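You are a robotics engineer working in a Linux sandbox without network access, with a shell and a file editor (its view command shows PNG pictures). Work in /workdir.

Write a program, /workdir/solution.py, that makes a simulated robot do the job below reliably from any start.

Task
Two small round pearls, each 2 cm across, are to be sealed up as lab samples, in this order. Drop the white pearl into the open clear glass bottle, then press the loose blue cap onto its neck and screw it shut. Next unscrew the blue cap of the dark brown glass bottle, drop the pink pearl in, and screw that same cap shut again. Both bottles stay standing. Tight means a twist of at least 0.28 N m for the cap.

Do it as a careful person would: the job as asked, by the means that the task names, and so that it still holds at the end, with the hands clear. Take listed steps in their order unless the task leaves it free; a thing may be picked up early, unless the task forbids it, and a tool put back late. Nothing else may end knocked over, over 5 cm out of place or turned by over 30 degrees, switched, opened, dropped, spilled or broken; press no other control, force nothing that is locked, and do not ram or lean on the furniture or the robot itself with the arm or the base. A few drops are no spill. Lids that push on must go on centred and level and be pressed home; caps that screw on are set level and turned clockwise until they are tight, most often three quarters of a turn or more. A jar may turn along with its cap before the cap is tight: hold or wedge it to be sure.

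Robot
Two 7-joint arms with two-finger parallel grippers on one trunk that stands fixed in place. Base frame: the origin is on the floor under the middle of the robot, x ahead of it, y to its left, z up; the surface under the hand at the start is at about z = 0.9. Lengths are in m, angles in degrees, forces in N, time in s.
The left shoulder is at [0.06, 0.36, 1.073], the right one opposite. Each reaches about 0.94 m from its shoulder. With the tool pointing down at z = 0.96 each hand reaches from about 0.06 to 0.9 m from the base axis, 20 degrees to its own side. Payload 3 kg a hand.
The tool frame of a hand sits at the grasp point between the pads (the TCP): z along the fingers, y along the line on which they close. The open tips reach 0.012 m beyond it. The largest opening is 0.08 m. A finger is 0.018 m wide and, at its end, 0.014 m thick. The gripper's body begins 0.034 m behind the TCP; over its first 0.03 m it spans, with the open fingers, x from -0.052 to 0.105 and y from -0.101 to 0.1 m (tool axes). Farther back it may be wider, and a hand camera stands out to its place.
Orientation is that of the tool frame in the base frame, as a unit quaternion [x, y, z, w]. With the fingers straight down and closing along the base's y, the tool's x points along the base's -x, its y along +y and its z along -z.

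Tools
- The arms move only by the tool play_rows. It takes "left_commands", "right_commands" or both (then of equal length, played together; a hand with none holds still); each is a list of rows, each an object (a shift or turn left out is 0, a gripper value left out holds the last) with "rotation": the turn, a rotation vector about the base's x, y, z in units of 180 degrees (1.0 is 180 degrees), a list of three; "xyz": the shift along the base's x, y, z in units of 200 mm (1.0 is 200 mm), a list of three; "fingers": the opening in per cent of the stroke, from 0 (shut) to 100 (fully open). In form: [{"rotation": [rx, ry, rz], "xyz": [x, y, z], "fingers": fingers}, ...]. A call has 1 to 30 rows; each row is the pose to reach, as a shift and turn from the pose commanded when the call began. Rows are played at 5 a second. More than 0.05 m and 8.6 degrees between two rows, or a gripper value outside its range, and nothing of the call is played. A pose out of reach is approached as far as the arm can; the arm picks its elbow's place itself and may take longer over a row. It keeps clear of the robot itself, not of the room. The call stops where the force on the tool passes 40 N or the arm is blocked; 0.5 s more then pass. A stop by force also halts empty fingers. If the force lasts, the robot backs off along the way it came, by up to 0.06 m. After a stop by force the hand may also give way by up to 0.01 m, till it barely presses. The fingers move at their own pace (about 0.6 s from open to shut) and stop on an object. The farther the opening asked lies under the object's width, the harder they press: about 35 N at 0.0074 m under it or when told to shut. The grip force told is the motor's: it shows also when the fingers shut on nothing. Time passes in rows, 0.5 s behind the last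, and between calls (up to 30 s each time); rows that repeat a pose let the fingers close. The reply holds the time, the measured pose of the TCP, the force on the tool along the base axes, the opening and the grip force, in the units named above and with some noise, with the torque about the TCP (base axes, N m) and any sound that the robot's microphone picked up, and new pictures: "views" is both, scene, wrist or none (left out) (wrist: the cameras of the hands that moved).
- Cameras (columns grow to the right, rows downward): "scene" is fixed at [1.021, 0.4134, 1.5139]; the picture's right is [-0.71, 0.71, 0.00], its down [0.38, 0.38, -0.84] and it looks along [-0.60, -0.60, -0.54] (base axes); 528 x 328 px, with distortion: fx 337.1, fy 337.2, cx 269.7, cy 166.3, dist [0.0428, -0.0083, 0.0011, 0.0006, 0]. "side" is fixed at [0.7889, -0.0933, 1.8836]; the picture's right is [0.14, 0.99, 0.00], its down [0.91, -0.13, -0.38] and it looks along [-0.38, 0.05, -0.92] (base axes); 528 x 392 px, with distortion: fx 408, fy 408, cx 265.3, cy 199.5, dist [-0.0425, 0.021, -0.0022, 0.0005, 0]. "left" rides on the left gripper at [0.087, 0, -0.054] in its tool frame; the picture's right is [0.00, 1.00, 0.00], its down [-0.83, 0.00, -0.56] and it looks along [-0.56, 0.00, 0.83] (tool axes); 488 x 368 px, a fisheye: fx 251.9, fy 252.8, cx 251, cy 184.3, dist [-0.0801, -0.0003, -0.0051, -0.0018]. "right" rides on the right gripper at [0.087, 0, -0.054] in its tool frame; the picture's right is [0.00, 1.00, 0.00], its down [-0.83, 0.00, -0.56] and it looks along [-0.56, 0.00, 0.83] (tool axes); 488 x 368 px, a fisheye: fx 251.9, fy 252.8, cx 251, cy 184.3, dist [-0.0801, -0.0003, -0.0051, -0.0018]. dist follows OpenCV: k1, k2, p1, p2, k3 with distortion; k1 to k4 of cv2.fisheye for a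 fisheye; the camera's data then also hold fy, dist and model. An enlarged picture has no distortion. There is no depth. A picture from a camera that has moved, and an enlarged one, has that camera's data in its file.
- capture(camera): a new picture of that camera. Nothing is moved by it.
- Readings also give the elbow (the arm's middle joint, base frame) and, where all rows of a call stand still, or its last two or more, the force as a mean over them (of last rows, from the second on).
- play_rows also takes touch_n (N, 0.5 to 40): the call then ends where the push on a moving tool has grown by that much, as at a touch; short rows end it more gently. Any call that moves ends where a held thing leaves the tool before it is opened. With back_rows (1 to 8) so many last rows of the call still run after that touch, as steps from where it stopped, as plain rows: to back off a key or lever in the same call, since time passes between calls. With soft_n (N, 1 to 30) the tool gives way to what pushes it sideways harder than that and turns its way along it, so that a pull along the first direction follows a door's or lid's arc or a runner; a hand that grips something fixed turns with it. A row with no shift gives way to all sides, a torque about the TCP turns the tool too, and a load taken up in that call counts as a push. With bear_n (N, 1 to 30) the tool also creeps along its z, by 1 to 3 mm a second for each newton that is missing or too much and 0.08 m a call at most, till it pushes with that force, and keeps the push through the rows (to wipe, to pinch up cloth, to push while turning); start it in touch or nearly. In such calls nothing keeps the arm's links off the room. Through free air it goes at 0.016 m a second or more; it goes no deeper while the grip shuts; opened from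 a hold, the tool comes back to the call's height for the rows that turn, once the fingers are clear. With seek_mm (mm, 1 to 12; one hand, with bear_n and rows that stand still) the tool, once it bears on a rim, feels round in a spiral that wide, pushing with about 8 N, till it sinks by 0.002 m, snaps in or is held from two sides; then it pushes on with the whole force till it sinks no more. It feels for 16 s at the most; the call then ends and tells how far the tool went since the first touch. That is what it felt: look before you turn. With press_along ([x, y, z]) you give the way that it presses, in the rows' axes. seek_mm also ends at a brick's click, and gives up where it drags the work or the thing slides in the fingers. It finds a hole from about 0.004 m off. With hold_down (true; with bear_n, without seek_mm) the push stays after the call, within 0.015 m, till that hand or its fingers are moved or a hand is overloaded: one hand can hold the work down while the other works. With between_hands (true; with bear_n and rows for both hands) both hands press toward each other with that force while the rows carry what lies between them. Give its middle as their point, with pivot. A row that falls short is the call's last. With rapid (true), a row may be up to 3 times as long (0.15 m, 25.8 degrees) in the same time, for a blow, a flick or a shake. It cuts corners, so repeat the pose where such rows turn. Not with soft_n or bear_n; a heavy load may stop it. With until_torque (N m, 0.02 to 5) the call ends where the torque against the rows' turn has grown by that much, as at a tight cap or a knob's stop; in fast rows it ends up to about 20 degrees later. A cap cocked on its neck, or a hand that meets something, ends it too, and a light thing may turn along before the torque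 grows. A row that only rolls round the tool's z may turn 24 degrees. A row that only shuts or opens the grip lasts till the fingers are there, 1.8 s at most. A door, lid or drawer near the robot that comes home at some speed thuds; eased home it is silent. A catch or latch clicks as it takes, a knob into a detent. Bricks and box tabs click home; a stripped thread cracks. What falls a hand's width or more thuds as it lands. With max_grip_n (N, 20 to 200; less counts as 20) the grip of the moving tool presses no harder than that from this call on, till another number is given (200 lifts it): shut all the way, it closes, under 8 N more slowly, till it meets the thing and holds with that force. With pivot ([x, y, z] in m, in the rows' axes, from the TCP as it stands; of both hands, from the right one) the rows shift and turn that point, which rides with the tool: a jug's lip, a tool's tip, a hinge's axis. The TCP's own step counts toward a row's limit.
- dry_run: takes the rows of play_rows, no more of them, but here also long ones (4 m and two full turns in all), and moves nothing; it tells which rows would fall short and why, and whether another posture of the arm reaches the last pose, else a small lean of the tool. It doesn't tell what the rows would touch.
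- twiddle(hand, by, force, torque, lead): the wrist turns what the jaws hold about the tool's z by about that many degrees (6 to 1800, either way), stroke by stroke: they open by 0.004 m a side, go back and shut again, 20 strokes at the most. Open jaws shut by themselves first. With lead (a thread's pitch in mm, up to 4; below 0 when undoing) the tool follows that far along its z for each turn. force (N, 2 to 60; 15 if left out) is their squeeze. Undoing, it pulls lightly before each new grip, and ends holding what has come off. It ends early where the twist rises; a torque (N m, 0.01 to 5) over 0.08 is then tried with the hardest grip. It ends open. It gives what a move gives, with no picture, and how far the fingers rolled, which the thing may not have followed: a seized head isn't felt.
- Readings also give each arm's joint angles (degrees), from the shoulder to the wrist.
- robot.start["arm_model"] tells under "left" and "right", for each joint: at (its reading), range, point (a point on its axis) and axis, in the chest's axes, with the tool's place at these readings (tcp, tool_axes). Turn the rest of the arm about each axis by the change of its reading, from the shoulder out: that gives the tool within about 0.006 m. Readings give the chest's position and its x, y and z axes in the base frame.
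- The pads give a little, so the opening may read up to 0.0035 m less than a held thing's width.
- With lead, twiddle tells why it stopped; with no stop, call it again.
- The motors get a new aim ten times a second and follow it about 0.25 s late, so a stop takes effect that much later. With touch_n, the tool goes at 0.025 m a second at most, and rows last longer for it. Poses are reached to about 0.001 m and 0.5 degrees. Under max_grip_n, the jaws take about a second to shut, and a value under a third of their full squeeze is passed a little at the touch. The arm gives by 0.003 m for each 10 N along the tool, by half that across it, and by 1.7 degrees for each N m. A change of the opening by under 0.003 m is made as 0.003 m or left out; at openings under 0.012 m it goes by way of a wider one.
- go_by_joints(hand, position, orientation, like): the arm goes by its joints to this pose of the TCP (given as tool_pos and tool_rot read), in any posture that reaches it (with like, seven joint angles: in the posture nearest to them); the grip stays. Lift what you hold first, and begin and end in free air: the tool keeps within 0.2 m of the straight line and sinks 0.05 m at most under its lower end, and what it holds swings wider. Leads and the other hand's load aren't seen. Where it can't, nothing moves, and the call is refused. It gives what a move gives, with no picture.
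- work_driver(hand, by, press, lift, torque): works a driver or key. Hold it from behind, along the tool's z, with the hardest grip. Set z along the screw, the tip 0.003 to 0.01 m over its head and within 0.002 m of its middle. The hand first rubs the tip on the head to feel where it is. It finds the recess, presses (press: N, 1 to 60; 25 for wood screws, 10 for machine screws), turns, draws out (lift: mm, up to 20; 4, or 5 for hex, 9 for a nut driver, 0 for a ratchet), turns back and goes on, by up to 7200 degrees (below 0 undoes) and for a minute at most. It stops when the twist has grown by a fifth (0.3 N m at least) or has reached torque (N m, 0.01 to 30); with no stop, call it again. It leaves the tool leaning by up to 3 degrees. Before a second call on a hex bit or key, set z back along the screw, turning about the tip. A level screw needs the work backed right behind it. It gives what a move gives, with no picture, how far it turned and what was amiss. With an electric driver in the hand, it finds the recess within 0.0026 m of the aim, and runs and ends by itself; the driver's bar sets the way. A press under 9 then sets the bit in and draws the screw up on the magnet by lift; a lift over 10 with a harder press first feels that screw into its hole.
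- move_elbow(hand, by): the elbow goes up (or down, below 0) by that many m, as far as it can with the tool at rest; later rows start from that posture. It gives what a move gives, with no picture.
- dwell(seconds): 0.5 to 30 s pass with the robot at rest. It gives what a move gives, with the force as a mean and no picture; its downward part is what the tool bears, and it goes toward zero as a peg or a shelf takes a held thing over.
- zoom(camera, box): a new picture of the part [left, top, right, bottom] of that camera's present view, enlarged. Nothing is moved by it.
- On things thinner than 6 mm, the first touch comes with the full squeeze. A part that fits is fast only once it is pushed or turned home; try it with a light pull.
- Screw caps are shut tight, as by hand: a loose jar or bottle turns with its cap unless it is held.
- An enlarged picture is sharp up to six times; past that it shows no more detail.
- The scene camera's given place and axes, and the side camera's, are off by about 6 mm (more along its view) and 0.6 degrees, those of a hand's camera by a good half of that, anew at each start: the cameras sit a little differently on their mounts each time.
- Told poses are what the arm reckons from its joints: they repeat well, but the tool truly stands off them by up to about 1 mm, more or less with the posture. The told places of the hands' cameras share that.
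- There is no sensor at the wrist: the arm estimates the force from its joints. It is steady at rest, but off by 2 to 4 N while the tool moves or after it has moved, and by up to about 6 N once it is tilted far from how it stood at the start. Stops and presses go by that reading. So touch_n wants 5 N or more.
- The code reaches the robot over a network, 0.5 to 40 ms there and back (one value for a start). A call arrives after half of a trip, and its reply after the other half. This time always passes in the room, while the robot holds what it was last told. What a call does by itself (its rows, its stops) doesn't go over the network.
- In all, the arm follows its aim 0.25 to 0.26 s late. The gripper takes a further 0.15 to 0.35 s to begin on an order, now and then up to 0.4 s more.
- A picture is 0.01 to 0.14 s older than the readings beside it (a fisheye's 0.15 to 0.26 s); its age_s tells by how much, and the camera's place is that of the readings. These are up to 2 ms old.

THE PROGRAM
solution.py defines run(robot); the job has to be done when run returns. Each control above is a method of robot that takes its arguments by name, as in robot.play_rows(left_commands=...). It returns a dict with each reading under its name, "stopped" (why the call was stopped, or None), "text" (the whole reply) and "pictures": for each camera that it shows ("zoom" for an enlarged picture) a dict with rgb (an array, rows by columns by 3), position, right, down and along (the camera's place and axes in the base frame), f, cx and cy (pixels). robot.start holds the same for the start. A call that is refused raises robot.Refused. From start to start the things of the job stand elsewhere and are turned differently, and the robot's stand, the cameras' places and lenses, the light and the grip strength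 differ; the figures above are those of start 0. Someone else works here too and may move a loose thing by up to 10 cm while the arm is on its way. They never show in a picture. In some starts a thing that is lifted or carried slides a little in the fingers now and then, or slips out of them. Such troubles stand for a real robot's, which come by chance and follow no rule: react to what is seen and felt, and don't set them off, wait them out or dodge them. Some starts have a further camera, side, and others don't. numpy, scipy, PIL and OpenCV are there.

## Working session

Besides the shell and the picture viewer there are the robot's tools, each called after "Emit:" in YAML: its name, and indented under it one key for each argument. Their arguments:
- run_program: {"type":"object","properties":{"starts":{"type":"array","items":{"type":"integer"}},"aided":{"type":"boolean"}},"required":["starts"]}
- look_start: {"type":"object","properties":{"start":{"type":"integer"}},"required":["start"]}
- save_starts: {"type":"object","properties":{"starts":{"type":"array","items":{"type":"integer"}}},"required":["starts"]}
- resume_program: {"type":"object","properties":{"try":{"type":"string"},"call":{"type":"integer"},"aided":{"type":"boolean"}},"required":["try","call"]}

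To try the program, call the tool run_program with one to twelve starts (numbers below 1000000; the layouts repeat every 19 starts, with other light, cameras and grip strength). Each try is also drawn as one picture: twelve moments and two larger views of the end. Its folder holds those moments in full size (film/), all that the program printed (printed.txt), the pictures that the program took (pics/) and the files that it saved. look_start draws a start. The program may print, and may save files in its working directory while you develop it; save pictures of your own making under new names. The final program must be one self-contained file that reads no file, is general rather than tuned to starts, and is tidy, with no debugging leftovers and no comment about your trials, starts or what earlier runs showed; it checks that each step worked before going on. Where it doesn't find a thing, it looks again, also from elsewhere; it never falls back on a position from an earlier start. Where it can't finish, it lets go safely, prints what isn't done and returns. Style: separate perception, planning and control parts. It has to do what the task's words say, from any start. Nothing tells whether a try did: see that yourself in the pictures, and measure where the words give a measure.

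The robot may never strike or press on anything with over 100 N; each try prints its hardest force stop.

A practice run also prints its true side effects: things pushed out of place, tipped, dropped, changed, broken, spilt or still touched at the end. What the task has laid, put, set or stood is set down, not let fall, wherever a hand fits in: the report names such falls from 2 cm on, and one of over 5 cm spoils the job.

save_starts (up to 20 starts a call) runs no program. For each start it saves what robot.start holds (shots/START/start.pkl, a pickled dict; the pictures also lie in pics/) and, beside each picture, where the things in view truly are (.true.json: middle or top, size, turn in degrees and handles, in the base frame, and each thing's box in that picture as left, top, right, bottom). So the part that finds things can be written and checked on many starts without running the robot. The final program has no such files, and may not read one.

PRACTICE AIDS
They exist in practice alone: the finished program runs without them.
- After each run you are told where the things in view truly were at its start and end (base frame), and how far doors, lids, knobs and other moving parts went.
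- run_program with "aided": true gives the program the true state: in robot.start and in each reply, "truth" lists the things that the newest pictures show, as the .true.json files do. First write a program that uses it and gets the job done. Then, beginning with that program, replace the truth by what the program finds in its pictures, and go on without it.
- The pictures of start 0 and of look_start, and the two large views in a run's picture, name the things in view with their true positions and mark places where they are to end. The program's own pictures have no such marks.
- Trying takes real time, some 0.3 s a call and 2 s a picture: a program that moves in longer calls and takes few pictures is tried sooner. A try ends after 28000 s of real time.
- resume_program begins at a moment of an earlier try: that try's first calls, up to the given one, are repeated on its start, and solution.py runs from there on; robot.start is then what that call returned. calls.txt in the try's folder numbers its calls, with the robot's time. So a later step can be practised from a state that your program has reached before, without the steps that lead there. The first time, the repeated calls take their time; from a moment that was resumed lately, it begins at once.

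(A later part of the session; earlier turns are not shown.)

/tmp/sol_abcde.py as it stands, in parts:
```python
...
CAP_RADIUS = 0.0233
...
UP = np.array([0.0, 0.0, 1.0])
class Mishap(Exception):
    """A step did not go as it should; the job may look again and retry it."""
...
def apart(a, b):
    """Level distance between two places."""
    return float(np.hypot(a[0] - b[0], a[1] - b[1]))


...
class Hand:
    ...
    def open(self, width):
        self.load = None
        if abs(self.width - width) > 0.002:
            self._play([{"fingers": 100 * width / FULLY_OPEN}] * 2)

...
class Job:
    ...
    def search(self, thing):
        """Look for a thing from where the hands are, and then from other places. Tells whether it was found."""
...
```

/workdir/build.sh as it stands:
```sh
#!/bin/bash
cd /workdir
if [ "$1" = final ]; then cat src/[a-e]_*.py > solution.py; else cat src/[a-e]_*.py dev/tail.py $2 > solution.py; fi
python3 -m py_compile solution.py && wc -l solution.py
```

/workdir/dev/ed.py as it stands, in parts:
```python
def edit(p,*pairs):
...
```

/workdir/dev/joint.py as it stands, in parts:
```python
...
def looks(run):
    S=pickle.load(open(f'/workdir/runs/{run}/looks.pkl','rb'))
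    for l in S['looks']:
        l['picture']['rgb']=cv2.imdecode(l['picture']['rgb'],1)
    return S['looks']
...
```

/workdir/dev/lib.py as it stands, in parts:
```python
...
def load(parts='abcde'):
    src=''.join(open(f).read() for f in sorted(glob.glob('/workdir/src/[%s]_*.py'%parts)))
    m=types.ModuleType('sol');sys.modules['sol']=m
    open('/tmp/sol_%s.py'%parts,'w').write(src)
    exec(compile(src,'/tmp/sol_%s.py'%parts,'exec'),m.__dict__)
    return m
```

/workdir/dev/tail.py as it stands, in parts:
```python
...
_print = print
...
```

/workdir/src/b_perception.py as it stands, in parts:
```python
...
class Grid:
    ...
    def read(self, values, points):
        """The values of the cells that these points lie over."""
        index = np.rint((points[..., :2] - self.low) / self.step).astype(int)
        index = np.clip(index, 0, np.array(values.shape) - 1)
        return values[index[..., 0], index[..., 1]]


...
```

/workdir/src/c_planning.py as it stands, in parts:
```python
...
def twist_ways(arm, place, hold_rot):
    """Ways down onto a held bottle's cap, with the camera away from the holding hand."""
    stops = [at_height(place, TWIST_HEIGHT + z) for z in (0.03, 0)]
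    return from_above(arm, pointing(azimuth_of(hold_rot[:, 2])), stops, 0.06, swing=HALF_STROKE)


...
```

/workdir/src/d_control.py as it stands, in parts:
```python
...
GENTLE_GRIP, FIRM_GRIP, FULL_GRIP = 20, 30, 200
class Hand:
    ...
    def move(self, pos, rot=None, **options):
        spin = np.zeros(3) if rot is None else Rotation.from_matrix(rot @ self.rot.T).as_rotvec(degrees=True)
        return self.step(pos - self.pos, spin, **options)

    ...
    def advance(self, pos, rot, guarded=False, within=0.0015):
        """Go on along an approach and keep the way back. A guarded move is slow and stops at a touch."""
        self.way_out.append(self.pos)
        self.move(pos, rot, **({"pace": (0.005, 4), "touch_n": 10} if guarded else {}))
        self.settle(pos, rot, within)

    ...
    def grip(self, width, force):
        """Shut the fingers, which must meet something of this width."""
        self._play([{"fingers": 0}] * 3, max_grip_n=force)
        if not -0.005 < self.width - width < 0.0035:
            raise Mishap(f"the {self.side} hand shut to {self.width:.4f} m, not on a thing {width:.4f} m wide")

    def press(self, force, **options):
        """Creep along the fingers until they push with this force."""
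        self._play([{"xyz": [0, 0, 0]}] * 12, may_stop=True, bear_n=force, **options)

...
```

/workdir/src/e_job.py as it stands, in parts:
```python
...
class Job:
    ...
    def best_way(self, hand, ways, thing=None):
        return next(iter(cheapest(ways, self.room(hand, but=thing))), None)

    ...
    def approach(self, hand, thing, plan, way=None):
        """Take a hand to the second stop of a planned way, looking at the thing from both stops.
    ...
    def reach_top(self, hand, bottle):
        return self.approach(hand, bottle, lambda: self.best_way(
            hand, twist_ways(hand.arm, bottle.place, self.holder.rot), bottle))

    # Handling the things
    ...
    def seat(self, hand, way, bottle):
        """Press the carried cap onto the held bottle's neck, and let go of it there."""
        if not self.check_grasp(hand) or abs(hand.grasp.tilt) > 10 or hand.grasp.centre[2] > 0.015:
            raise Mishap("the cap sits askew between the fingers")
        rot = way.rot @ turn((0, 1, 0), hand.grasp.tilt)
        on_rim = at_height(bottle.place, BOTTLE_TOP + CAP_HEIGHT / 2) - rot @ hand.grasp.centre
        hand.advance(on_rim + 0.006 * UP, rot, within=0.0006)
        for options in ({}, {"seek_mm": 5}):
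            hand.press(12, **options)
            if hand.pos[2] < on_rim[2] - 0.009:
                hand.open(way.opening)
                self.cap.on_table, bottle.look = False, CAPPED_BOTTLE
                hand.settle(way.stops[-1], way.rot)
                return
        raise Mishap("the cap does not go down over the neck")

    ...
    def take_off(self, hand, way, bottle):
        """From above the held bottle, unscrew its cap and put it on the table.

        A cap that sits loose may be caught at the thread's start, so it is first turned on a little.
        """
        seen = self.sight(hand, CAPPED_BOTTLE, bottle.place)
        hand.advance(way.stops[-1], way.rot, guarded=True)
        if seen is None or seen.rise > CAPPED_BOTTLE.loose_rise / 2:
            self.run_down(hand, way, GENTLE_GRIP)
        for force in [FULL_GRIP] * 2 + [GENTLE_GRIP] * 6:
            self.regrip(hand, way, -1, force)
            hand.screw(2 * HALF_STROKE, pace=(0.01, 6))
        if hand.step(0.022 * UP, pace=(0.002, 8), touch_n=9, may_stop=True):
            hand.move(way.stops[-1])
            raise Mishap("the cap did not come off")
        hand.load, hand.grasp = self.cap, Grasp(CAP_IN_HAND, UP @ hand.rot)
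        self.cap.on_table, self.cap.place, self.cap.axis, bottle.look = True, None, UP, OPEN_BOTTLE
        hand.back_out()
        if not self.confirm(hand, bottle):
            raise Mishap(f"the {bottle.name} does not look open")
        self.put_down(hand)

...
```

```bash
cd /workdir; python3 - <<'E'
import pickle
s=pickle.load(open('runs/036_start43/looks.pkl','rb'))
for c,n,ce,t,y in s['seen']:
    if 505<=c<=560 and n=='lab bottle' and abs(ce[1]-0.067)<0.05: print(c,ce,t,y)
E
awk -F'[][ ]' '$2>=540 && $2<=575' runs/036_start43/log.txt | cut -c1-200; sed -n '512,530p' runs/036_start43/calls.txt | cut -c1-300
```

```text
505 [0.662, 0.068, 0.968] 0 50.0
506 [0.662, 0.068, 0.968] 0 50.0
507 [0.662, 0.068, 0.968] 0 50.0
508 [0.662, 0.068, 0.968] 0 50.0
509 [0.662, 0.068, 0.968] 0 50.0
510 [0.662, 0.068, 0.968] 0 50.0
511 [0.662, 0.068, 0.968] 0 50.0
512 [0.662, 0.068, 0.968] 0 50.0
513 [0.662, 0.068, 0.968] 0 50.0
514 [0.663, 0.067, 0.974] 10 49.0
515 [0.664, 0.067, 0.974] 10 49.0
516 [0.664, 0.067, 0.974] 10 49.0
517 [0.663, 0.067, 0.974] 10 49.0
518 [0.663, 0.067, 0.974] 10 49.0
519 [0.663, 0.067, 0.974] 10 49.0
520 [0.664, 0.067, 0.974] 10 49.0
521 [0.664, 0.067, 0.974] 10 49.0
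522 [0.663, 0.067, 0.974] 10 49.0
523 [0.664, 0.067, 0.974] 10 49.0
524 [0.663, 0.067, 0.974] 10 49.0
525 [0.664, 0.067, 0.974] 10 49.0
526 [0.663, 0.067, 0.974] 10 49.0
527 [0.664, 0.067, 0.974] 10 49.0
528 [0.664, 0.067, 0.974] 10 49.0
529 [0.664, 0.067, 0.974] 10 49.0
530 [0.664, 0.067, 0.974] 10 49.0
531 [0.664, 0.067, 0.974] 10 49.0
532 [0.663, 0.067, 0.974] 10 49.0
533 [0.663, 0.067, 0.974] 10 49.0
534 [0.664, 0.068, 0.972] 10 50.0
535 [0.664, 0.067, 0.972] 11 50.0
536 [0.663, 0.066, 0.973] 11 50.0
537 [0.663, 0.067, 0.972] 11 50.0
538 [0.663, 0.067, 0.972] 11 50.0
539 [0.663, 0.067, 0.972] 11 50.0
540 [0.663, 0.066, 0.972] 11 50.0
541 [0.663, 0.067, 0.972] 11 50.0
542 [0.663, 0.067, 0.972] 11 50.0
543 [0.663, 0.067, 0.972] 11 50.0
544 [0.663, 0.067, 0.972] 11 50.0
545 [0.663, 0.067, 0.972] 11 50.0
546 [0.663, 0.067, 0.972] 11 50.0
547 [0.663, 0.067, 0.972] 11 50.0
548 [0.663, 0.067, 0.972] 11 50.0
549 [0.663, 0.066, 0.972] 11 50.0
550 [0.662, 0.071, 0.969] 3 50.0
551 [0.661, 0.075, 0.968] 0 50.0
552 [0.661, 0.075, 0.968] 0 50.0
553 [0.661, 0.075, 0.968] 0 50.0
554 [0.661, 0.075, 0.968] 0 50.0
555 [0.661, 0.075, 0.968] 0 50.0
556 [0.661, 0.075, 0.968] 0 50.0
557 [0.661, 0.075, 0.968] 0 50.0
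558 [0.661, 0.075, 0.968] 0 50.0
559 [0.661, 0.075, 0.968] 0 50.0
560 [0.661, 0.075, 0.968] 0 50.0
[540 662s] go r [0.63, -0.2313, 1.1155] yaw 45.0 F [-2.0, 0.3, 2.6] Tz -0.63 -0.18 w 0.047 g 18.0 in [-1  0  6] t0 y164 q [1, 1, 11, 112, 4, 61, -35]     
[541 663s] pl r [0.629, -0.231, 0.9743] yaw 45.1 F [-0.8, 1.0, 1.8] Tz -0.54 -0.07 w 0.047 g 18.2 in [-1  0  6] t0 y164      
[542 665s] pl r [0.6298, -0.2309, 0.9441] yaw 45.1 F [-0.7, 1.0, 2.0] Tz -0.67 -0.04 w 0.047 g 18.6 in [0 1 6] t0 y164   {'touch_n': 10}   
[543 670s] pl r [0.6303, -0.2312, 0.9188] yaw 45.3 F [-1.0, -0.7, 3.0] Tz -0.73 0.02 w 0.047 g 17.4 in [-1  0  6] t0 y164   {'touch_n': 7}  STOP stopped in row 19 (right hand): the force on the tool c
[544 671s] pl r [0.6303, -0.2312, 0.9188] yaw 45.3 F [-0.8, -0.6, 2.8] Tz -0.71 0.02 w 0.0659 g 0.1      
[545 672s] pl r [0.6289, -0.2313, 0.9742] yaw 44.7 F [-2.2, -1.1, 1.8] Tz -0.66 -0.12 w 0.0659 g 0.0      
[546 674s] pl r [0.6291, -0.2313, 0.9741] yaw 44.6 F [-2.4, -1.1, 2.2] Tz -0.66 -0.12 w 0.0327 g 0.0      
[547 676s] pl r [0.6298, -0.2312, 1.1155] yaw 44.7 F [-1.5, -1.5, 2.6] Tz -0.58 -0.05 w 0.0327 g 0.1      
[548 678s] pl r [0.63, -0.2312, 1.1157] yaw 44.6 F [-1.6, -1.4, 2.9] Tz -0.6 -0.05 w 0.0799 g 0.0      
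[549 680s] go r [0.4797, -0.3958, 1.3222] yaw 0.1 F [-1.5, -1.3, 1.5] Tz -0.56 -0.17 w 0.0799 g 0.1 q [-5, -21, 0, 104, 0, 97, -5]     
[550 681s] pl l [0.6622, 0.0713, 0.9569] yaw 94.9 F [2.1, -2.0, -2.2] Tz -0.61 -0.29 w 0.0799 g 0.0      
[551 682s] pl l [0.6595, 0.1066, 0.9585] yaw 95.0 F [-0.3, -2.5, -2.2] Tz -0.2 -0.24 w 0.0799 g 0.0      
[552 683s] pl l [0.6592, 0.107, 1.0658] yaw 95.1 F [1.8, -1.2, -3.8] Tz -0.48 -0.26 w 0.0799 g 0.0      
[553 685s] pl l [0.6565, 0.1076, 1.1463] yaw 95.1 F [0.4, -0.3, -6.0] Tz -0.42 -0.14 w 0.0799 g 0.0      
[554 687s] go l [0.5704, 0.2047, 1.2224] yaw 41.7 F [1.8, -0.9, -1.7] Tz -0.29 -0.21 w 0.0799 g 0.0 q [-4, -4, 4, 108, 46, 87, 25]     
[555 688s] go l [0.4803, 0.3966, 1.3229] yaw -0.2 F [-0.2, -0.6, 0.0] Tz -0.09 0.0 w 0.0799 g 0.2 q [-7, -21, 2, 103, 1, 98, -6]     
[555 688s] >> close brown bottle
[555 688s] >> survey brown bottle
[560 690s] see capped exp [ 0.6555 -0.066 ] range 0.55 [ 0.6558 -0.0657] dz -2.4 sh 1.00   
[561 690s] see mouth exp [0.6687 0.0593] range 0.56 NONE  true [0.661, 0.075, 0.968] tilt 0 
[562 690s] see mouth exp [0.6687 0.0593] range 0.64 [0.664  0.0732] dz 1.1 sh 0.78  true [0.661, 0.075, 0.968] tilt 0 ERR [ 3.  -1.8]
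[563 690s] see cap exp [ 0.63 -0.23] range 0.55 [ 0.6326 -0.2312] dz -0.2 sh 0.94 axis [0. 0. 1.]  
[563 690s] >> stand_up cap
[563 690s] >> hold brown bottle
[563 690s] >> approach left brown bottle
[564 698s] go l [0.5531, 0.1974, 1.2719] yaw 16.7 F [0.9, -0.7, -1.8] Tz -0.22 -0.19 w 0.0799 g 0.1 q [-13, -15, 16, 112, 44, 80, 10]     
[565 700s] go l [0.6101, 0.1054, 1.2419] yaw 87.9 F [1.2, -2.3, -3.2] Tz -0.24 -0.17 w 0.0799 g 0.0 q [-19, -8, 29, 120, 87, 62, 24]     
[566 702s] go l [0.6394, 0.1027, 1.1467] yaw 130.1 F [1.6, -2.3, -1.9] Tz -0.43 -0.22 w 0.0799 g 0.1 q [-23, -2, 41, 128, 131, 44, 39]     
[568 703s] see mouth exp [0.664  0.0732] range 0.22 [0.6615 0.0751] dz -0.3 sh 0.99  true [0.661, 0.075, 0.968] tilt 0 ERR [0.5 0.1]
[569 704s] pl l [0.6356, 0.1049, 1.0657] yaw 130.1 F [0.1, -2.4, -3.4] Tz -0.29 -0.24 w 0.0799 g 0.0      
[571 705s] see mouth exp [0.6615 0.0751] range 0.15 [0.6619 0.0748] dz -0.2 sh 0.88  true [0.661, 0.075, 0.968] tilt 0 ERR [ 0.9 -0.2]
[571 705s] << approach cost 8.2 az 130 tilt 86
[572 710s] pl l [0.6368, 0.1046, 0.9581] yaw 130.1 F [2.2, -1.9, -0.3] Tz -0.48 -0.12 w 0.0799 g 0.1   {'touch_n': 10}   
[572 710s] >> has_moved brown bottle
[572 710s] >> search brown bottle
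[574 710s] see mouth exp [0.6619 0.0748] range 0.64 [0.6639 0.0732] dz 1.1 sh 0.78  true [0.661, 0.075, 0.968] tilt 0 ERR [ 2.9 -1.8]
[575 712s] pl l [0.6597, 0.0776, 0.9576] yaw 130.0 F [0.4, -2.4, -4.1] Tz -0.37 -0.33 w 0.0799 g 0.2   {'touch_n': 10}   
512 606.8 s zoom
513 609.0 s play_rows
514 610.5 s play_rows
515 612.4 s play_rows
516 614.6 s go_by_joints
517 615.6 s dwell
518 615.6 s zoom
519 617.4 s play_rows
520 618.4 s dwell
521 618.4 s zoom
522 621.6 s play_rows
523 623.9 s play_rows
524 625.2 s play_rows
525 627.3 s play_rows
526 629.6 s go_by_joints
527 630.6 s dwell
528 630.6 s zoom
529 631.7 s play_rows
530 632.7 s dwell
```

```bash
cd /workdir; cat dev/x_res.py; ls dev; cat dev/ed.py; sed -n 1,400p src/b_perception.py
```

```text
def _main(robot):
    job=Job(robot)
    job.white.on_table=False; job.cap.on_table=False; job.clear.look=CAPPED_BOTTLE
    for h,m in zip(job.hands,[[-1.5, -1.7, -1.0, 0.05, 0.16, 0.08], [-2.3, -1.9, 2.0, -0.07, 0.33, 0.19]]): h.mount=np.r_[np.array(m[:3])/1000,np.radians(m[3:])]
    steps=job.steps()
    job.steps=lambda:[("prep",lambda:job.survey(job.clear,job.brown,job.pink))]+steps[3:4]
    job.run()
cyc.py
dist.py
e1.py
e2.py
e3.py
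ed.py
explib.py
fake.py
hook.py
joint.py
kin.py
layouts.py
lg.sh
lib.py
p1.py
p2.py
p3.py
reg.py
show.py
slips.py
sweet.py
t1.py
t10.py
t11.py
t12.py
t13.py
t14.py
t15.py
t16.py
t17.py
t18.py
t19.py
t2.py
t3.py
t4.py
t5.py
t6.py
t7.py
t8.py
t9.py
tail.py
x_hook.py
x_hook2.py
x_ref.py
x_res.py
x_roll.py
x_stick.py
def edit(p,*pairs):
    p='/workdir/'+p
    s=open(p).read()
    for a,b in pairs:
        if isinstance(a,tuple):
            i=s.index(a[0]);j=s.index(a[1],i) if a[1] else len(s);s=s[:i]+b+s[j:]
        else:
            assert s.count(a)>=1,a
            s=s.replace(a,b)
    open(p,'w').write(s)


# ---------------------------------------------------------------------------------------------- perception

class Grid:
    """Square cells on a level plane; rows run along x and columns along y."""

    def __init__(self, low, high, step):
        self.low, self.step = np.array(low, float), step
        self.xy = np.stack(np.meshgrid(*(np.arange(a, b, step) for a, b in zip(low, high)), indexing="ij"), -1)

    def points(self, z):
        return np.dstack([self.xy, np.full(self.xy.shape[:2], z)])

    def near(self, place, radius):
        return np.linalg.norm(self.xy - place[:2], axis=-1) < radius

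    def read(self, values, points):
        """The values of the cells that these points lie over."""
        index = np.rint((points[..., :2] - self.low) / self.step).astype(int)
        index = np.clip(index, 0, np.array(values.shape) - 1)
        return values[index[..., 0], index[..., 1]]


WORK_AREA = Grid((0.3, -0.8), (1.1, 0.8), 0.002)
WOOD = np.float32([215, 185, 144])  # the table top's colour in a well balanced picture
LEAST_CLUTTER = 0.0003  # area of the smallest patch that is taken for a thing rather than for a shadow's edge


class View:
    """A hand camera's picture (fisheye or enlarged), corrected for that camera's mount and colour cast."""

    def __init__(self, picture, mount, gain=1):
        self.picture = picture
        self.rgb = np.minimum(np.asarray(picture["rgb"], np.float32) * gain, 255)
        told = np.array([picture[axis] for axis in ("right", "down", "along")], float)
        self.origin = np.asarray(picture["position"], float) + mount[:3] @ told
        self.axes = Rotation.from_rotvec(mount[3:]).as_matrix() @ told

    def project(self, points):
        x, y, z = np.moveaxis((points - self.origin) @ self.axes.T, -1, 0)
        p = self.picture
        if p.get("model") == "fisheye":
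            radius = np.hypot(x, y) + 1e-9
            angle = np.minimum(np.arctan2(radius, z), np.pi / 2)
            scale = angle * (1 + sum(k * angle ** (2 * i + 2) for i, k in enumerate(p["dist"]))) / radius
        else:
            scale = 1 / np.maximum(z, 1e-6)
        return np.stack([p["cx"] + p["f"] * scale * x, p["cy"] + p.get("fy", p["f"]) * scale * y], -1)

    def shows(self, points):
        uv = self.project(points)
        ahead = unit(points - self.origin) @ self.axes[2] > np.cos(np.radians(65))
        return ahead & ((uv > 0) & (uv < np.array(self.rgb.shape[1::-1]) - 1)).all(-1)

    def colours(self, points):
        """The colours seen at an array (rows by columns) of points."""
        return sample(self.rgb, self.project(points))

    def on_level(self, point, z):
        """Where the line of sight through a point meets a height."""
        return self.origin + (point - self.origin) * (z - self.origin[2]) / (point[2] - self.origin[2])

    def pixel_size(self, point):
        return np.linalg.norm(point - self.origin) / self.picture["f"]


def sample(image, uv):
    return cv2.remap(image, uv.astype(np.float32), None, cv2.INTER_LINEAR, borderMode=cv2.BORDER_REPLICATE)


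def blur(image, sigma):
    return cv2.GaussianBlur(image.astype(np.float32), (0, 0), sigma)


def around(image, radius):
    """For each pixel, the values on a circle round it (along the first axis)."""
    shifts = [np.float32([[1, 0, -y], [0, 1, -x]]) for x, y, _ in circle(radius, count=24)]
    return np.array([cv2.warpAffine(image, shift, image.shape[::-1], borderMode=cv2.BORDER_REPLICATE)
                     for shift in shifts])


def tone(rgb):
    return np.log(np.asarray(rgb, np.float32) + 8)


def hue(tones):
    """Blue over green and red over green; shade changes neither."""
    return tones[..., [2, 0]] - tones[..., [1]]


def white_balance(view):
    """The gain for each colour that makes the near part of the table look like `WOOD` in this view."""
    points = Grid((0.55, -0.45), (0.75, 0.45), 0.004).points(TABLE)
    return WOOD / np.maximum(np.median(view.colours(points)[view.shows(points)], 0), 1)


def is_wood(rgb):
    blue, red = np.moveaxis(hue(tone(rgb)), -1, 0)
    return (blue < -0.12) & (blue > -0.5) & (red > 0.03) & (red < 0.3) & (rgb[..., 1] > 80)


def is_blue(rgb):
    blue, red = np.moveaxis(hue(tone(rgb)), -1, 0)
    return (blue > 0.28) & (red < -0.05) & (rgb[..., 2] - rgb[..., 0] > 30)


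@dataclass
class Sighting:
    """The pose of a thing whose outline was fitted in a view."""
    view: View
    look: "Look"
    centre: np.ndarray  # by its direction and apparent size
    rot: np.ndarray
    share: float  # of the outline that matches the picture

    @property
    def rise(self):
        """How far it seems to be above the height at which it belongs."""
        return self.centre[2] - self.look.height_at(self.rot[:, 2])

    @property
    def place(self):
        """Where it is if it is at that height, or plainly sits loose above it; this is more exact than `centre`."""
        is_loose = self.rise > 0.6 * self.look.loose_rise and np.linalg.norm(self.centre - self.view.origin) < 0.3
        return self.view.on_level(self.centre, self.centre[2] - self.rise + is_loose * self.look.loose_rise)[:2]

    def rings(self, radii, z=0.0):
        """The colours along circles about the thing's axis."""
        return self.view.colours(self.centre + np.array([circle(radius, z) for radius in radii]) @ self.rot.T)


class Look:
    """How a round thing shows in pictures.

    height     of its middle when it is upright
    size       radius of a ball that holds it
    outlines   convex point sets about its middle, each with the sign of `contrast` inside its outline
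    likeness   rates each cell of a top-down picture, drawn at `height`, as the thing's middle
    contrast   a grey picture with an edge along the outlines
    """
    poses = [(np.eye(3), None)]  # how it may lie, each with the axis about which that is free
    loose_rise = 0.0  # how much higher it is where it sits loose
    roughness = 0.0005  # how far its edge may stray from the outlines
    ceilings = (np.inf,)  # a fit is tried with each; it begins by ignoring the edges above that value of `contrast`

    def height_at(self, axis):
        return self.height

    def confirms(self, seen):
        """Whether a sighting has the right colours."""
        return True

    def axis(self, seen, before):
        """The direction from the thing's foot to its top, given what it was taken to be before."""
        return UP


class CapLook(Look):
    """A blue cylinder on a bottle. Its side, which mirrors the table, can be much less blue than its top."""
    height, size, loose_rise, ceilings = CAP_SHUT, 0.027, 0.0042, (np.inf, 22)
    outlines = [(np.vstack([circle(CAP_RADIUS, z) for z in (-CAP_HEIGHT / 2, CAP_HEIGHT / 2)]), 1)]
    least_likeness, least_edge, least_share = 0.2, 7, 0.6

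    def likeness(self, flat, step):
        blue = is_blue(flat)
        return blur(blue, 0.014 / step) - blur(blue, 0.035 / step)

    def contrast(self, rgb):
        return rgb[..., 2] - rgb[..., :2].mean(-1)

    def confirms(self, seen):
        return is_blue(seen.rings([0.3 * CAP_RADIUS, 0.6 * CAP_RADIUS])).mean() > 0.6


class LooseCapLook(CapLook):
    """A blue cylinder on the table, on either end or on its side."""
    height, loose_rise = TABLE + CAP_HEIGHT / 2, 0.0
    poses = Look.poses + [(turn(UP, yaw) @ turn((0, 1, 0), 90), UP) for yaw in range(0, 180, 30)]

    def height_at(self, axis):
        return TABLE + abs(axis[2]) * CAP_HEIGHT / 2 + np.hypot(*axis[:2]) * CAP_RADIUS

    def axis(self, seen, before):
        """The end that faces the camera is the opening if it shows a light rim round a dark inside."""
        line = seen.rot[:, 2]
        facing = line @ unit(seen.view.origin - seen.centre)
        if abs(facing) < 0.3:
            return line if line @ before > 0 else -line
        end = np.sign(facing)
        light = tone(seen.rings(CAP_RADIUS * np.array([0.75, 0.8, 0.9, 0.93, 0.96]), end * CAP_HEIGHT / 2))[..., 2]
        hollow = np.median(light[2:].max(0) - light[:2].mean(0)) > 0.15
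        return line * (-end if hollow else end)


class MouthLook(Look):
    """The rim of an open glass bottle: a dark ring."""
    height, size = BOTTLE_TOP, 0.022
    outlines = [(circle(MOUTH_RADII[0]), 1), (circle(MOUTH_RADII[1]), -1)]
    least_likeness, least_edge, least_share = 0.4, 0.1, 0.5

    def likeness(self, flat, step):
        light = self.contrast(flat)
        inside, rim, outside = (around(light, (np.mean(MOUTH_RADII) + off) / step) for off in (-0.005, 0, 0.005))
        return np.clip((np.minimum(inside, outside) - rim) / 0.12, -0.4, 1).mean(0)

    def contrast(self, rgb):
        return tone(rgb[..., :2].mean(-1))


class PearlLook(Look):
    """A small, flat, rounded thing of one pale tint, with bare wood round it."""
    height, size, roughness = TABLE + PEARL_HEIGHT / 2, 0.012, 0.0009
    outlines = [(np.vstack([circle(PEARL_RADIUS * np.cos(a), PEARL_HEIGHT / 2 * np.sin(a), 48)
                            for a in np.linspace(-1.2, 1.2, 13)]), 1)]
    least_likeness, least_edge, least_share = 0.15, 0.04, 0.7

    def __init__(self, tint, least_light):
        self.tint, self.least_light = np.array(tint), least_light  # its hue and its green tone, less those of the wood

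    def likeness(self, flat, step):
        wood = cv2.medianBlur(flat.astype(np.uint8), 2 * int(0.03 / step) + 1)
        change = tone(blur(flat, 0.001 / step)) - tone(wood)
        match = np.exp(-((hue(change) - self.tint) ** 2).sum(-1) / 0.1 ** 2) * (change[..., 1] > -0.2)
        other = np.linalg.norm(hue(change), axis=-1) > 0.1
        return blur(match, 0.004 / step) - 2 * np.maximum(blur(other, 0.016 / step) - 0.2, 0)

    def contrast(self, rgb):
        return tone(rgb) @ np.float32([-0.5, -0.5, 1])

    def confirms(self, seen):
        inside = seen.rings(PEARL_RADIUS * np.array([0.2, 0.4, 0.6])).reshape(-1, 3)
        around = seen.rings(PEARL_RADIUS * np.array([1.4, 1.8])).reshape(-1, 3)
        bare = is_wood(around)
        if bare.mean() < 0.6:
            return False
        change = np.median(tone(inside), 0) - np.median(tone(around[bare]), 0)
        return np.linalg.norm(hue(change) - self.tint) < 0.09 and change[1] > self.least_light


class BottledPearlLook(Look):
    """A pearl on a bottle's floor, seen through the mouth: reflections there are as light, but of a warmer hue."""
    height, size, roughness = PearlLook.height + 0.005, PearlLook.size, 0.0012
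    outlines = PearlLook.outlines
    least_likeness, least_edge, least_share = 0.85, 0.01, 0.7

    def likeness(self, flat, step):
        cool = blur(self.contrast(flat), 0.6)
        inside, outside = (around(cool, part * PEARL_RADIUS / step) for part in (0.8, 1.15))
        return blur(np.clip((inside - outside) / 0.02, -0.4, 1).mean(0), 1.0)

    def contrast(self, rgb):
        return tone(rgb) @ np.float32([-1, 0.5, 0.5])


WHITE_PEARL = PearlLook((0.2, -0.13), 0.03)
PINK_PEARL = PearlLook((0.27, 0.05), -0.2)
BOTTLED_PEARL = BottledPearlLook()
LOOSE_CAP = LooseCapLook()
CAPPED_BOTTLE = CapLook()
OPEN_BOTTLE = MouthLook()


def likely_places(views, look, grid=WORK_AREA, count=5):
    """The places most like the thing, best first; each with the views that show it there, the clearest first."""
    points = grid.points(look.height)
    maps = np.array([np.maximum(look.likeness(view.colours(points), grid.step), 0) * view.shows(points)
                     for view in views])
    total = maps.sum(0) * (maps.max(0) > look.least_likeness)
    found = []
    while len(found) < count and total.any():
        i, j = np.unravel_index(total.argmax(), total.shape)
        clearest = [views[k] for k in np.argsort(-maps[:, i, j]) if maps[k, i, j] > look.least_likeness]
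        found.append((points[i, j], clearest))
        total[grid.near(points[i, j], 1.5 * look.size)] = 0
    return found


def edge_points(view, look, grey, centre, rot, reach):
    """Follow the expected outlines and find the strongest edge within `reach` pixels across each piece of them.

    Gives the model points, the outward normals in the picture, and the edges' offsets along these normals.
    """
    normals = circle(1, count=72)[:, :2]
    offsets = np.arange(-reach - 1, reach + 2)
    pieces = []
    for shape, sign in look.outlines:
        model = shape[(view.project(centre + shape @ rot.T) @ normals.T).argmax(0)]
        uv = view.project(centre + model @ rot.T)
        profile = sign * sample(grey, uv[:, None] + offsets[:, None] * normals[:, None])
        drop = np.maximum(profile[:, :-2] - profile[:, 2:], 0)
        top = drop.argmax(1)[:, None]
        weight = drop ** 4 * (np.abs(np.arange(drop.shape[1]) - top) <= 2) + 1e-12
        edge = (uv * normals).sum(1) + weight @ offsets[1:-1] / weight.sum(1)
        clear = (drop.max(1) > look.least_edge) & view.shows(centre + model @ rot.T)
        pieces.append((model[clear], normals[clear], edge[clear]))
    return [np.concatenate(part) for part in zip(*pieces)]


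def fit_outline(view, look, centre, rot, hinge=None, ceiling=np.inf):
    """Fit a thing's middle, and its turn about `hinge` if one is given. None if too little of the outline matches."""
    grey = blur(look.contrast(view.rgb), 1.0)
    pixel = view.pixel_size(centre)
    whole = 72 * len(look.outlines)

    def pose(p):
        return centre + p[:3] / 1000, rot if hinge is None else turn(hinge, p[3]) @ rot

    def misfit(p):
        middle, axes = pose(p)
        return np.r_[(view.project(middle + model @ axes.T) * normals).sum(1) - edges, 0.01 * p]

    p = np.zeros(4)
    for part, most in ((0.3, ceiling), (0.15, ceiling), (0.06, np.inf), (0.03, np.inf)):
        reach = max(3, int(max(part * look.size, look.roughness) / pixel))
        model, normals, edges = edge_points(view, look, np.minimum(grey, most), *pose(p), reach)
        if len(edges) < whole * look.least_share:
            return None
        p = least_squares(misfit, p, loss="cauchy", f_scale=reach / 4).x
    share = np.sum(np.abs(misfit(p)[:len(edges)]) < max(1.2, look.roughness / pixel)) / whole
    return Sighting(view, look, *pose(p), share) if share >= look.least_share else None


def measure(view, look, expected, within):
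    """Sight a thing in an enlarged view. None if it isn't near `expected`."""
    span = within + 0.04
    grid = Grid(expected[:2] - span, expected[:2] + span, 0.001)
    most_rise = 0.008 + 0.06 * (view.origin[2] - look.height)
    for place, _ in likely_places([view], look, grid, count=3):
        if apart(place, expected) < within:
            fits = [fit_outline(view, look, view.on_level(place, look.height_at(rot[:, 2])), rot, hinge, ceiling)
                    for (rot, hinge), ceiling in product(look.poses, look.ceilings)]
            if fits := [seen for seen in fits if seen and abs(seen.rise) < most_rise and look.confirms(seen)]:
                return max(fits, key=lambda seen: seen.share - 0.3 * abs(seen.rise) / most_rise)
    return None


def is_dark_glass(view, place):
    """Whether the wall of the bottle at this place is dark where it faces the camera."""
    wall = np.array([circle(0.9 * BOTTLE_RADIUS, z) for z in np.linspace(TABLE + 0.03, BOTTLE_SHOULDER, 6)])
    facing = wall[0, :, :2] @ (view.origin - place)[:2] > 0
    colours = view.colours(at_height(place, 0) + wall[:, facing])
    return np.mean(colours[..., 1] < 70) > 0.35


def calibrate(sightings):
    """The shift and turn of a hand camera's mount, from one thing of known height measured from several poses.

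    The thing's place and a small error of its apparent size are fitted along. None if the sightings don't agree.
    """
    height = sightings[0].look.height
    rays = [seen.view.axes @ (seen.centre - seen.view.origin) for seen in sightings]

    def misfit(p):
        errors = []
        for seen, ray in zip(sightings, rays):
            camera = View(seen.view.picture, p[:6])
            error = camera.axes @ (at_height(p[7:], height) - camera.origin) - ray * (1 + p[6])
            along = unit(ray) * (error @ unit(ray))
            errors.append((error - along) / 0.0003 + along / 0.0007)
        return np.r_[np.ravel(errors), p[:3] / 0.004, p[3:6] / np.radians(0.4), p[6] / 0.005]

    fit = least_squares(misfit, np.r_[np.zeros(7), sightings[0].centre[:2]], x_scale=0.001)
    return fit.x[:6] if np.abs(fit.fun).max() < 5 else None


def hidden_by(view, columns):
    """A mask over the work area: where upright columns (place, radius, top) hide the table in a view."""
    hidden = np.zeros(WORK_AREA.xy.shape[:2], bool)
    for place, radius, top in columns:
        stretch = (top - TABLE) / (view.origin[2] - top)
        shadow = stretch * (place - view.origin[:2])
        along = np.clip((WORK_AREA.xy - place) @ shadow / (shadow @ shadow + 1e-9), 0, 1)
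        across = np.linalg.norm(WORK_AREA.xy - place - along[..., None] * shadow, axis=-1)
        hidden |= across < radius * (1 + along * stretch) + 0.015
    return hidden


def without_specks(mask):
    _, labels, stats, _ = cv2.connectedComponentsWithStats(mask.astype(np.uint8))
    return mask & (stats[labels, cv2.CC_STAT_AREA] * WORK_AREA.step ** 2 > LEAST_CLUTTER)


def map_table(views):
    """Masks over the work area: the bare table top, and the table top with all that lies on it."""
    points = WORK_AREA.points(TABLE)
    bare = np.zeros(points.shape[:2], bool)
    for view in views:
        flat = blur(view.colours(points), 1.0)
        wooden = view.shows(points) & is_wood(flat)
        if wooden.any():
            change = tone(flat) - np.median(tone(flat[wooden]), 0)
            spotty = np.abs(tone(flat) - tone(cv2.medianBlur(flat.astype(np.uint8), 21))).max(-1) > 0.09
            bare |= wooden & ~spotty & (np.linalg.norm(hue(change), axis=-1) < 0.12) & (change[..., 1] > -0.45)
    bare = cv2.morphologyEx(bare.astype(np.uint8), cv2.MORPH_OPEN, np.ones((7, 7), np.uint8))
    top = np.zeros_like(bare)
    regions = cv2.findContours(bare, cv2.RETR_EXTERNAL, cv2.CHAIN_APPROX_SIMPLE)[0]
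    if regions:
        cv2.fillConvexPoly(top, cv2.convexHull(max(regions, key=cv2.contourArea)), 1)
    return bare > 0, cv2.erode(top, np.ones((13, 13), np.uint8)) > 0
```

```bash
cd /workdir; for d in runs/036_*; do echo == $d; grep -n -A9 '>> seat' $d/log.txt | grep -v '>>\|^--' | grep 'seek' | cut -c1-190; done; grep -B14 -m1 'seek' runs/036_start107/log.txt | cut -c1-200
```

```text
== runs/036_start10
== runs/036_start107
421-[400 551s] pl l [0.611, 0.139, 1.0478] yaw -65.0 F [0.9, -0.3, 3.3] Tz 0.39 -0.56 w 0.0466 g 17.1 in [2 0 7] t10 y83   {'bear_n': 12, 'seek_mm': 5}  STOP stopped in row 12 (left hand): i
== runs/036_start148
433-[411 555s] pl r [0.5764, 0.1913, 1.0402] yaw 74.6 F [0.7, 0.3, 2.4] Tz 0.0 0.1 w 0.0468 g 20.1 in [-1  0  7] t0 y38   {'bear_n': 12, 'seek_mm': 5}  STOP stopped in row 12 (right hand): i
== runs/036_start149
== runs/036_start154
== runs/036_start43
541-[535 654s] pl r [0.6662, 0.0563, 1.053] yaw 94.9 F [-5.2, 2.8, 9.6] Tz -0.52 -0.08 w 0.047 g 18.0 in [-1  0  6] t7 y-146   {'bear_n': 12, 'seek_mm': 5}   
== runs/036_start47
== runs/036_start50
== runs/036_start52
== runs/036_start80
[387 534s] pl l [0.63, 0.3108, 1.116] yaw 30.0 F [2.5, 1.0, 0.9] Tz 0.13 -0.48 w 0.0466 g 16.3 in [2 1 7] t0 y178      
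[387 534s] >> approach left brown bottle
[388 536s] go l [0.6093, 0.1437, 1.1162] yaw -64.6 F [1.5, 0.4, 2.1] Tz 0.11 -0.48 w 0.0466 g 16.6 in [1 0 7] t0 y84 q [9, 6, 13, 104, -1, 70, -42]     
[390 537s] see mouth exp [0.6091 0.1439] range 0.16 [0.6099 0.1429] dz -0.1 sh 0.90  true [0.609, 0.143, 0.968] tilt 0 ERR [ 0.9 -0.1]
[391 538s] pl l [0.6089, 0.1426, 1.07] yaw -65.1 F [1.2, 0.2, 1.8] Tz 0.27 -0.5 w 0.0466 g 17.4 in [2 0 7] t0 y83      
[391 538s] << approach cost 2.1 az -65 tilt -0
[391 538s] >> seat left brown bottle
[393 539s] inhand True [1.5 0.8 6.5] tilt -0.0 true [ 1.5 -0.4  7.2] tilt 0
[394 540s] pl l [0.6102, 0.1413, 1.0619] yaw -65.0 F [2.6, 0.3, 0.7] Tz 0.16 -0.54 w 0.0466 g 17.6 in [2 1 7] t0 y83      
[395 541s] pl l [0.6099, 0.1416, 1.0607] yaw -65.0 F [1.5, 0.6, 0.1] Tz 0.25 -0.54 w 0.0466 g 16.4 in [2 0 7] t0 y83      
[396 542s] pl l [0.6093, 0.1408, 1.0618] yaw -65.0 F [0.0, -1.5, 0.3] Tz 0.19 -0.52 w 0.0466 g 16.5 in [1 0 7] t0 y83      
[397 542s] pl l [0.61, 0.1417, 1.0617] yaw -65.0 F [0.5, -1.2, -1.7] Tz 0.19 -0.55 w 0.0466 g 17.1 in [2 0 7] t0 y83      
[398 543s] pl l [0.6106, 0.1404, 1.0605] yaw -65.0 F [1.9, -1.0, 1.0] Tz 0.22 -0.53 w 0.0466 g 16.7 in [2 0 6] t0 y83      
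[399 546s] pl l [0.6108, 0.1405, 1.0557] yaw -65.0 F [2.4, 0.1, 11.3] Tz 0.3 -0.53 w 0.0466 g 16.6 in [2 0 7] t1 y83   {'bear_n': 12}   
[400 551s] pl l [0.611, 0.139, 1.0478] yaw -65.0 F [0.9, -0.3, 3.3] Tz 0.39 -0.56 w 0.0466 g 17.1 in [2 0 7] t10 y83   {'bear_n': 12, 'seek_mm': 5}  STOP stopped in row 12 (left hand): it sank and bea
```

```bash
cd /workdir; python3 - <<'E'
import re,glob
import numpy as np
rows=[]
for f in sorted(glob.glob('runs/03[3-6]_*/log.txt')):
    L=open(f).read().split('\n')
    for i,l in enumerate(L):
        if '>> seat' in l:
            # last sighting of mouth
            m=[x for x in L[max(0,i-8):i] if 'see mouth' in x and 'ERR' in x]
            if not m: continue
            true=eval(re.search(r'true (\[.*?\])',m[-1]).group(1))
            err=re.search(r'ERR \[(.*?)\]',m[-1]).group(1)
            seq=[]
            for x in L[i+1:i+14]:
                if '>>' in x or 'PRINT' in x: break
                seq.append(x)
            ih=[x for x in seq if 'inhand' in x]
            pl=[x for x in seq if '] pl' in x]
            k=[j for j,x in enumerate(pl) if 'bear_n' in x]
            if not k: continue
            seek=any('seek' in x for x in pl)
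            print(f[5:18],'SEEK' if seek else '    ','moves',k[0],'err',err,'|',ih[0].split('inhand')[1][:70] if ih else '', '|', re.search(r'\[\d[^\]]*\] yaw',pl[k[0]-1].split('pl')[1]).group(0)[:-4], true[:2])
E
```

```text
036_start10/l      moves 1 err -0.3  1.2 |  True [-0.1  0.2  6.1] tilt 0.2 true [ 1.1 -1.1  5.8] tilt 1 | [0.5462, -0.1599, 1.0609] [0.546, -0.161]
036_start10/l      moves 1 err 1.5 0.1 |  True [-0.4  1.1  7.1] tilt -0.0 true [-0.9 -0.4  7.9] tilt 0 | [0.5646, 0.2709, 1.0618] [0.564, 0.27]
036_start107/      moves 1 err -0.3  0.3 |  True [-1.5 -0.   7.2] tilt 0.1 true [-1.5  0.3  7.6] tilt 0 | [0.5477, -0.2253, 1.0624] [0.547, -0.225]
036_start107/ SEEK moves 5 err  0.9 -0.1 |  True [1.5 0.8 6.5] tilt -0.0 true [ 1.5 -0.4  7.2] tilt 0 | [0.6106, 0.1404, 1.0605] [0.609, 0.143]
036_start107/      moves 1 err 0.6 0.5 |  True [0.1 0.3 6.2] tilt -0.4 true [ 0.1 -0.   6.6] tilt 1 | [0.6092, 0.1419, 1.0613] [0.609, 0.142]
036_start148/      moves 1 err -0.4 -0.5 |  True [-1.3 -0.3  6.7] tilt 0.5 true [-1.  -0.3  7.1] tilt 0 | [0.5389, 0.0559, 1.0619] [0.538, 0.056]
036_start149/      moves 1 err 1.  0.2 |  True [ 0.7 -0.5  6.1] tilt 0.0 true [0.8 0.1 6.2] tilt 1 | [0.6221, 0.0638, 1.0607] [0.622, 0.063]
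036_start149/      moves 1 err  0.  -0.1 |  True [-0.1  0.1  7.5] tilt 0.4 true [0.1 0.1 7.4] tilt 0 | [0.6879, -0.0501, 1.0621] [0.688, -0.05]
036_start154/      moves 5 err -0.5 -0.1 |  True [-1.5  0.1  6.9] tilt 0.2 true [-0.6 -0.1  6.9] tilt 0 | [0.5859, -0.2118, 1.0615] [0.585, -0.211]
036_start154/      moves 2 err -0.7 -0.  |  True [-1.3  0.5  7.1] tilt 0.5 true [-1.  -0.6  7.1] tilt 0 | [0.6081, -0.0105, 1.0619] [0.608, -0.009]
036_start43/l      moves 1 err  0.4 -0.4 |  True [-0.6 -0.1  7.2] tilt -0.0 true [ 0.4 -0.2  6.9] tilt 0 | [0.6552, -0.0645, 1.0619] [0.654, -0.064]
036_start43/l SEEK moves 2 err  4.7 -7.7 |  True [-0.4  0.5  6.8] tilt 0.3 true [-0.5  0.4  6.3] tilt 0 | [0.6695, 0.0589, 1.0612] [0.664, 0.067]
036_start43/l      moves 1 err 0.3 0.1 |  True [-0.6  0.3  6.9] tilt 0.3 true [-0.6  1.   6. ] tilt 0 | [0.6624, 0.0755, 1.0619] [0.662, 0.076]
036_start47/l      moves 1 err -1.3  0.1 |  True [-0.1  0.3  7.5] tilt -0.1 true [ 0.2 -0.3  6.8] tilt 0 | [0.6178, -0.084, 1.0621] [0.619, -0.084]
036_start47/l      moves 1 err -0.3  0.8 |  True [-0.7 -0.6  6.8] tilt -0.0 true [-0.3  0.1  7.1] tilt 1 | [0.7518, 0.2247, 1.062] [0.751, 0.224]
036_start50/l      moves 4 err -0.9 -0.4 |  True [-1.3  0.3  6.8] tilt 0.4 true [-0.6 -0.1  6.5] tilt 1 | [0.5475, -0.2249, 1.062] [0.547, -0.225]
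036_start50/l      moves 5 err  0.1 -0.1 |  True [0.9 0.  6.7] tilt 0.3 true [1.4 0.1 6.9] tilt 0 | [0.61, 0.1415, 1.0617] [0.61, 0.143]
036_start52/l      moves 1 err 0.  0.6 |  True [-1.6 -0.2  7.5] tilt -0.6 true [-0.6 -0.3  6.7] tilt 0 | [0.542, -0.0917, 1.0624] [0.543, -0.091]
036_start52/l      moves 5 err  0.6 -0.4 |  True [1.  0.9 6.5] tilt 0.4 true [0.3 0.1 7.2] tilt 0 | [0.5391, 0.2188, 1.0618] [0.539, 0.218]
036_start80/l      moves 1 err -0.2  0.6 |  True [-0.4  0.3  7.3] tilt 0.2 true [0.1 0.6 7.6] tilt 0 | [0.5725, 0.0885, 1.0622] [0.572, 0.088]
036_start80/l      moves 5 err  0.6 -0.  |  True [-0.  -0.2  6.8] tilt 0.5 true [-0.1 -0.1  7. ] tilt 1 | [0.623, 0.345, 1.0623] [0.622, 0.345]
```

```bash
cd /workdir; python3 - <<'E'
import pickle,glob,collections,re
import numpy as np
cnt=collections.Counter()
for f in sorted(glob.glob('runs/0[2-3]*_*/looks.pkl')):
    try: s=pickle.load(open(f,'rb'))
    except Exception as e: continue
    if 'seen' not in s: continue
    t=[(c,tl) for c,n,ce,tl,y in s['seen'] if n=='lab bottle']
    if not t: continue
    m=max(t,key=lambda x:x[1]); cnt[m[1]]+=1
    if m[1]>=3: print(f,m, min(c for c,tl in t if tl>=3))
print(cnt)
# sighting differences holder vs worker
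d=[]
for f in sorted(glob.glob('runs/03[0-6]_*/log.txt')):
    L=open(f).read().split('\n')
    for i,l in enumerate(L):
        if '<< approach' in l and 'tilt 86' in l:
            m=[x for x in L[max(0,i-3):i] if ' see ' in x and 'NONE' not in x]
            if not m: continue
            p0=np.array(re.search(r'range \S+ \[(.*?)\]',m[-1]).group(1).split(),float)
            for j in range(i+1,min(i+60,len(L))):
                if 'PRINT' in L[j]: break
                if '>> seat' in L[j] or '>> take_off' in L[j]:
                    m=[x for x in L[j-6:j] if (' see mouth' in x or 'see capped' in x) and 'NONE' not in x]
                    if m:
                        p1=np.array(re.search(r'range \S+ \[(.*?)\]',m[-1]).group(1).split(),float)
                        d.append(1000*np.linalg.norm(p1-p0))
                    break
print(len(d),np.sort(d).round(1)[-15:],np.median(d))
E
```

```text
runs/020_start37/looks.pkl (342, 4) 342
runs/026_start43/looks.pkl (420, 6) 384
runs/027_start50/looks.pkl (314, 14) 302
runs/027_start52/looks.pkl (306, 6) 238
runs/027_start54/looks.pkl (305, 3) 305
runs/028_start52/looks.pkl (9, 10) 3
runs/029_start10/looks.pkl (40, 5) 40
runs/029_start4/looks.pkl (169, 7) 163
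runs/029_start6/looks.pkl (487, 5) 486
runs/036_start43/looks.pkl (535, 11) 514
Counter({0: 21, 1: 17, 2: 3, 6: 2, 5: 2, 4: 1, 14: 1, 3: 1, 10: 1, 7: 1, 11: 1})
35 [ 1.3  1.4  1.4  1.4  1.4  1.5  1.7  2.3  2.3  2.5  2.6  3.2  3.3  3.3
 10.4] 1.204159457879159
```

```bash
cd /workdir; cp -r src old/src_v6; cd dev; PYTHONPATH=. python3 - <<'E'
from ed import edit
edit('src/e_job.py',
("""            hand.move(way.stops[-1])
            raise Mishap("the cap did not come off")""","""            raise Mishap("the cap did not come off")"""),
("""        return self.approach(hand, bottle, lambda: self.best_way(
            hand, twist_ways(hand.arm, bottle.place, self.holder.rot), bottle))
""","""        \"\"\"Take the free hand over the held bottle, whose top must still be where it was before the grip.\"\"\"
        stood = bottle.place
        way = self.approach(hand, bottle, lambda: self.best_way(
            hand, twist_ways(hand.arm, bottle.place, self.holder.rot), bottle))
        if apart(bottle.place, stood) > 0.006:
            raise Mishap(f"the {bottle.name} stands askew in the holding hand")
        return way
"""),
("""        hand.advance(on_rim + 0.006 * UP, rot, within=0.0006)
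        for options in ({}, {"seek_mm": 5}):
            hand.press(12, **options)
""","""        hand.advance(on_rim + 0.006 * UP, rot, within=0.0005)
        for options in ({}, {"seek_mm": 5}):
            if options:
                hand.grip(2 * CAP_RADIUS, FULL_GRIP)
            hand.press(12, **options)
"""))
edit('src/d_control.py',
(("""        \"\"\"Correct the small error that a move leaves.\"\"\"""","        if np.linalg.norm(pos - self.pos) > within + 0.002"),
"""        \"\"\"Correct the small error that a move leaves; by a part of it at a time, since short moves overshoot.\"\"\"
        for _ in range(6):
            if apart(pos, self.pos) < within and abs(pos[2] - self.pos[2]) < max(within, 0.0012):
                return
            self.move(self.pos + 0.7 * (pos - self.pos), rot)
"""))
E
cd ..; cat > dev/x_tilt.py <<'E'
def _main(robot):
    job=Job(robot)
    h=job.hands[0]
    def tl(tag):
        r=robot.capture(camera="scene")
        _print(tag,[(t["centre"],t["tilt"]) for t in r["truth"] if t["name"]=="lab bottle"],h.width,h.squeeze)
    tl("before")
    h.grip(0.07,GENTLE_GRIP); tl("gentle")
    h.grip(0.07,FULL_GRIP); tl("full")
    for k in range(6):
        h.open(0.08); tl("open")
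        h.grip(0.07,FULL_GRIP); tl("full at once")
E
./build.sh dev dev/x_tilt.py
```

```text
1874 solution.py
```

Emit:
resume_program:
  try: "036_start43"
  call: 513
  aided: true

```text
start 43: the program ran to its end; ended at 609 s after 3 calls; force stops 0; side effects: lab bottle was pushed out of place; picture: runs/037_start43/film.png
truly, at the start (base frame, m): coin pearl middle [0.587, -0.397, 0.906], turned -83.0 degrees; lab bottle top [0.598, -0.026, 0.905], turned 38.0 degrees; lab bottle middle [0.598, -0.026, 0.968], turned 38.0 degrees; lab bottle middle [0.746, 0.041, 0.968], turned 50.0 degrees; coin pearl middle [0.763, 0.46, 0.906], turned -11.0 degrees; cap middle [0.746, 0.041, 1.029], turned 50.0 degrees
truly, at the end (base frame, m): coin pearl middle [0.653, -0.064, 0.911], turned -68.0 degrees; lab bottle top [0.654, -0.064, 0.905], turned 39.0 degrees; lab bottle middle [0.654, -0.064, 0.968], turned 39.0 degrees; lab bottle middle [0.662, 0.068, 0.968], turned 50.0 degrees; coin pearl middle [0.663, 0.068, 0.911], turned -39.0 degrees; lab bottle top [0.662, 0.068, 0.905], turned 50.0 degrees; cap middle [0.654, -0.064, 1.029], turned 45.0 degrees; flat-nose pliers moving handle middle [0.868, 0.152, 0.905], turned to 5.0 degrees (shut 0.0, open 30.0); flat-nose pliers middle [0.858, 0.18, 0.905], turned 170.0 degrees; round-nose pliers moving handle middle [0.876, 0.237, 0.905], turned to 5.0 degrees (shut 0.0, open 30.0); resin pendant middle [0.84, -0.14, 0.902], turned 90.0 degrees; bead mat middle [0.93, 0.002, 0.902], turned 90.0 degrees; round-nose pliers middle [0.854, 0.262, 0.905], turned -175.0 degrees; cap middle [0.63, -0.23, 0.913], turned 150.0 degrees; resin pendant middle [0.915, -0.14, 0.902],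 turned 90.0 degrees; weighing dish middle [1.02, 0.122, 0.914], turned 90.0 degrees
truly, parts that move: flat-nose pliers moving handle turns from 0 (shut) to 30 (open) degrees: 5 at the start, 5 to 5 on the way, 5 at the end; round-nose pliers moving handle turns from 0 (shut) to 30 (open) degrees: 5 at the start, 5 to 5 on the way, 5 at the end
Traceback (most recent call last):
  File "solution.py", line 1855, in run
    _main(_Spy(robot))
    ~~~~~^^^^^^^^^^^^^
  File "solution.py", line 1869, in _main
    tl("before")
    ~~^^^^^^^^^^
  File "solution.py", line 1868, in tl
    _print(tag,[(t["centre"],t["tilt"]) for t in r["truth"] if t["name"]=="lab bottle"],h.width,h.squeeze)
                 ~^^^^^^^^^^
KeyError: 'centre'

calls 1 robot time 0 real 2
```

```bash
cd /workdir; sed -i 's/if t\["name"\]=="lab bottle"\]/if t["name"]=="lab bottle" and "centre" in t]/' dev/x_tilt.py; ./build.sh dev dev/x_tilt.py
```

```text
1874 solution.py
```

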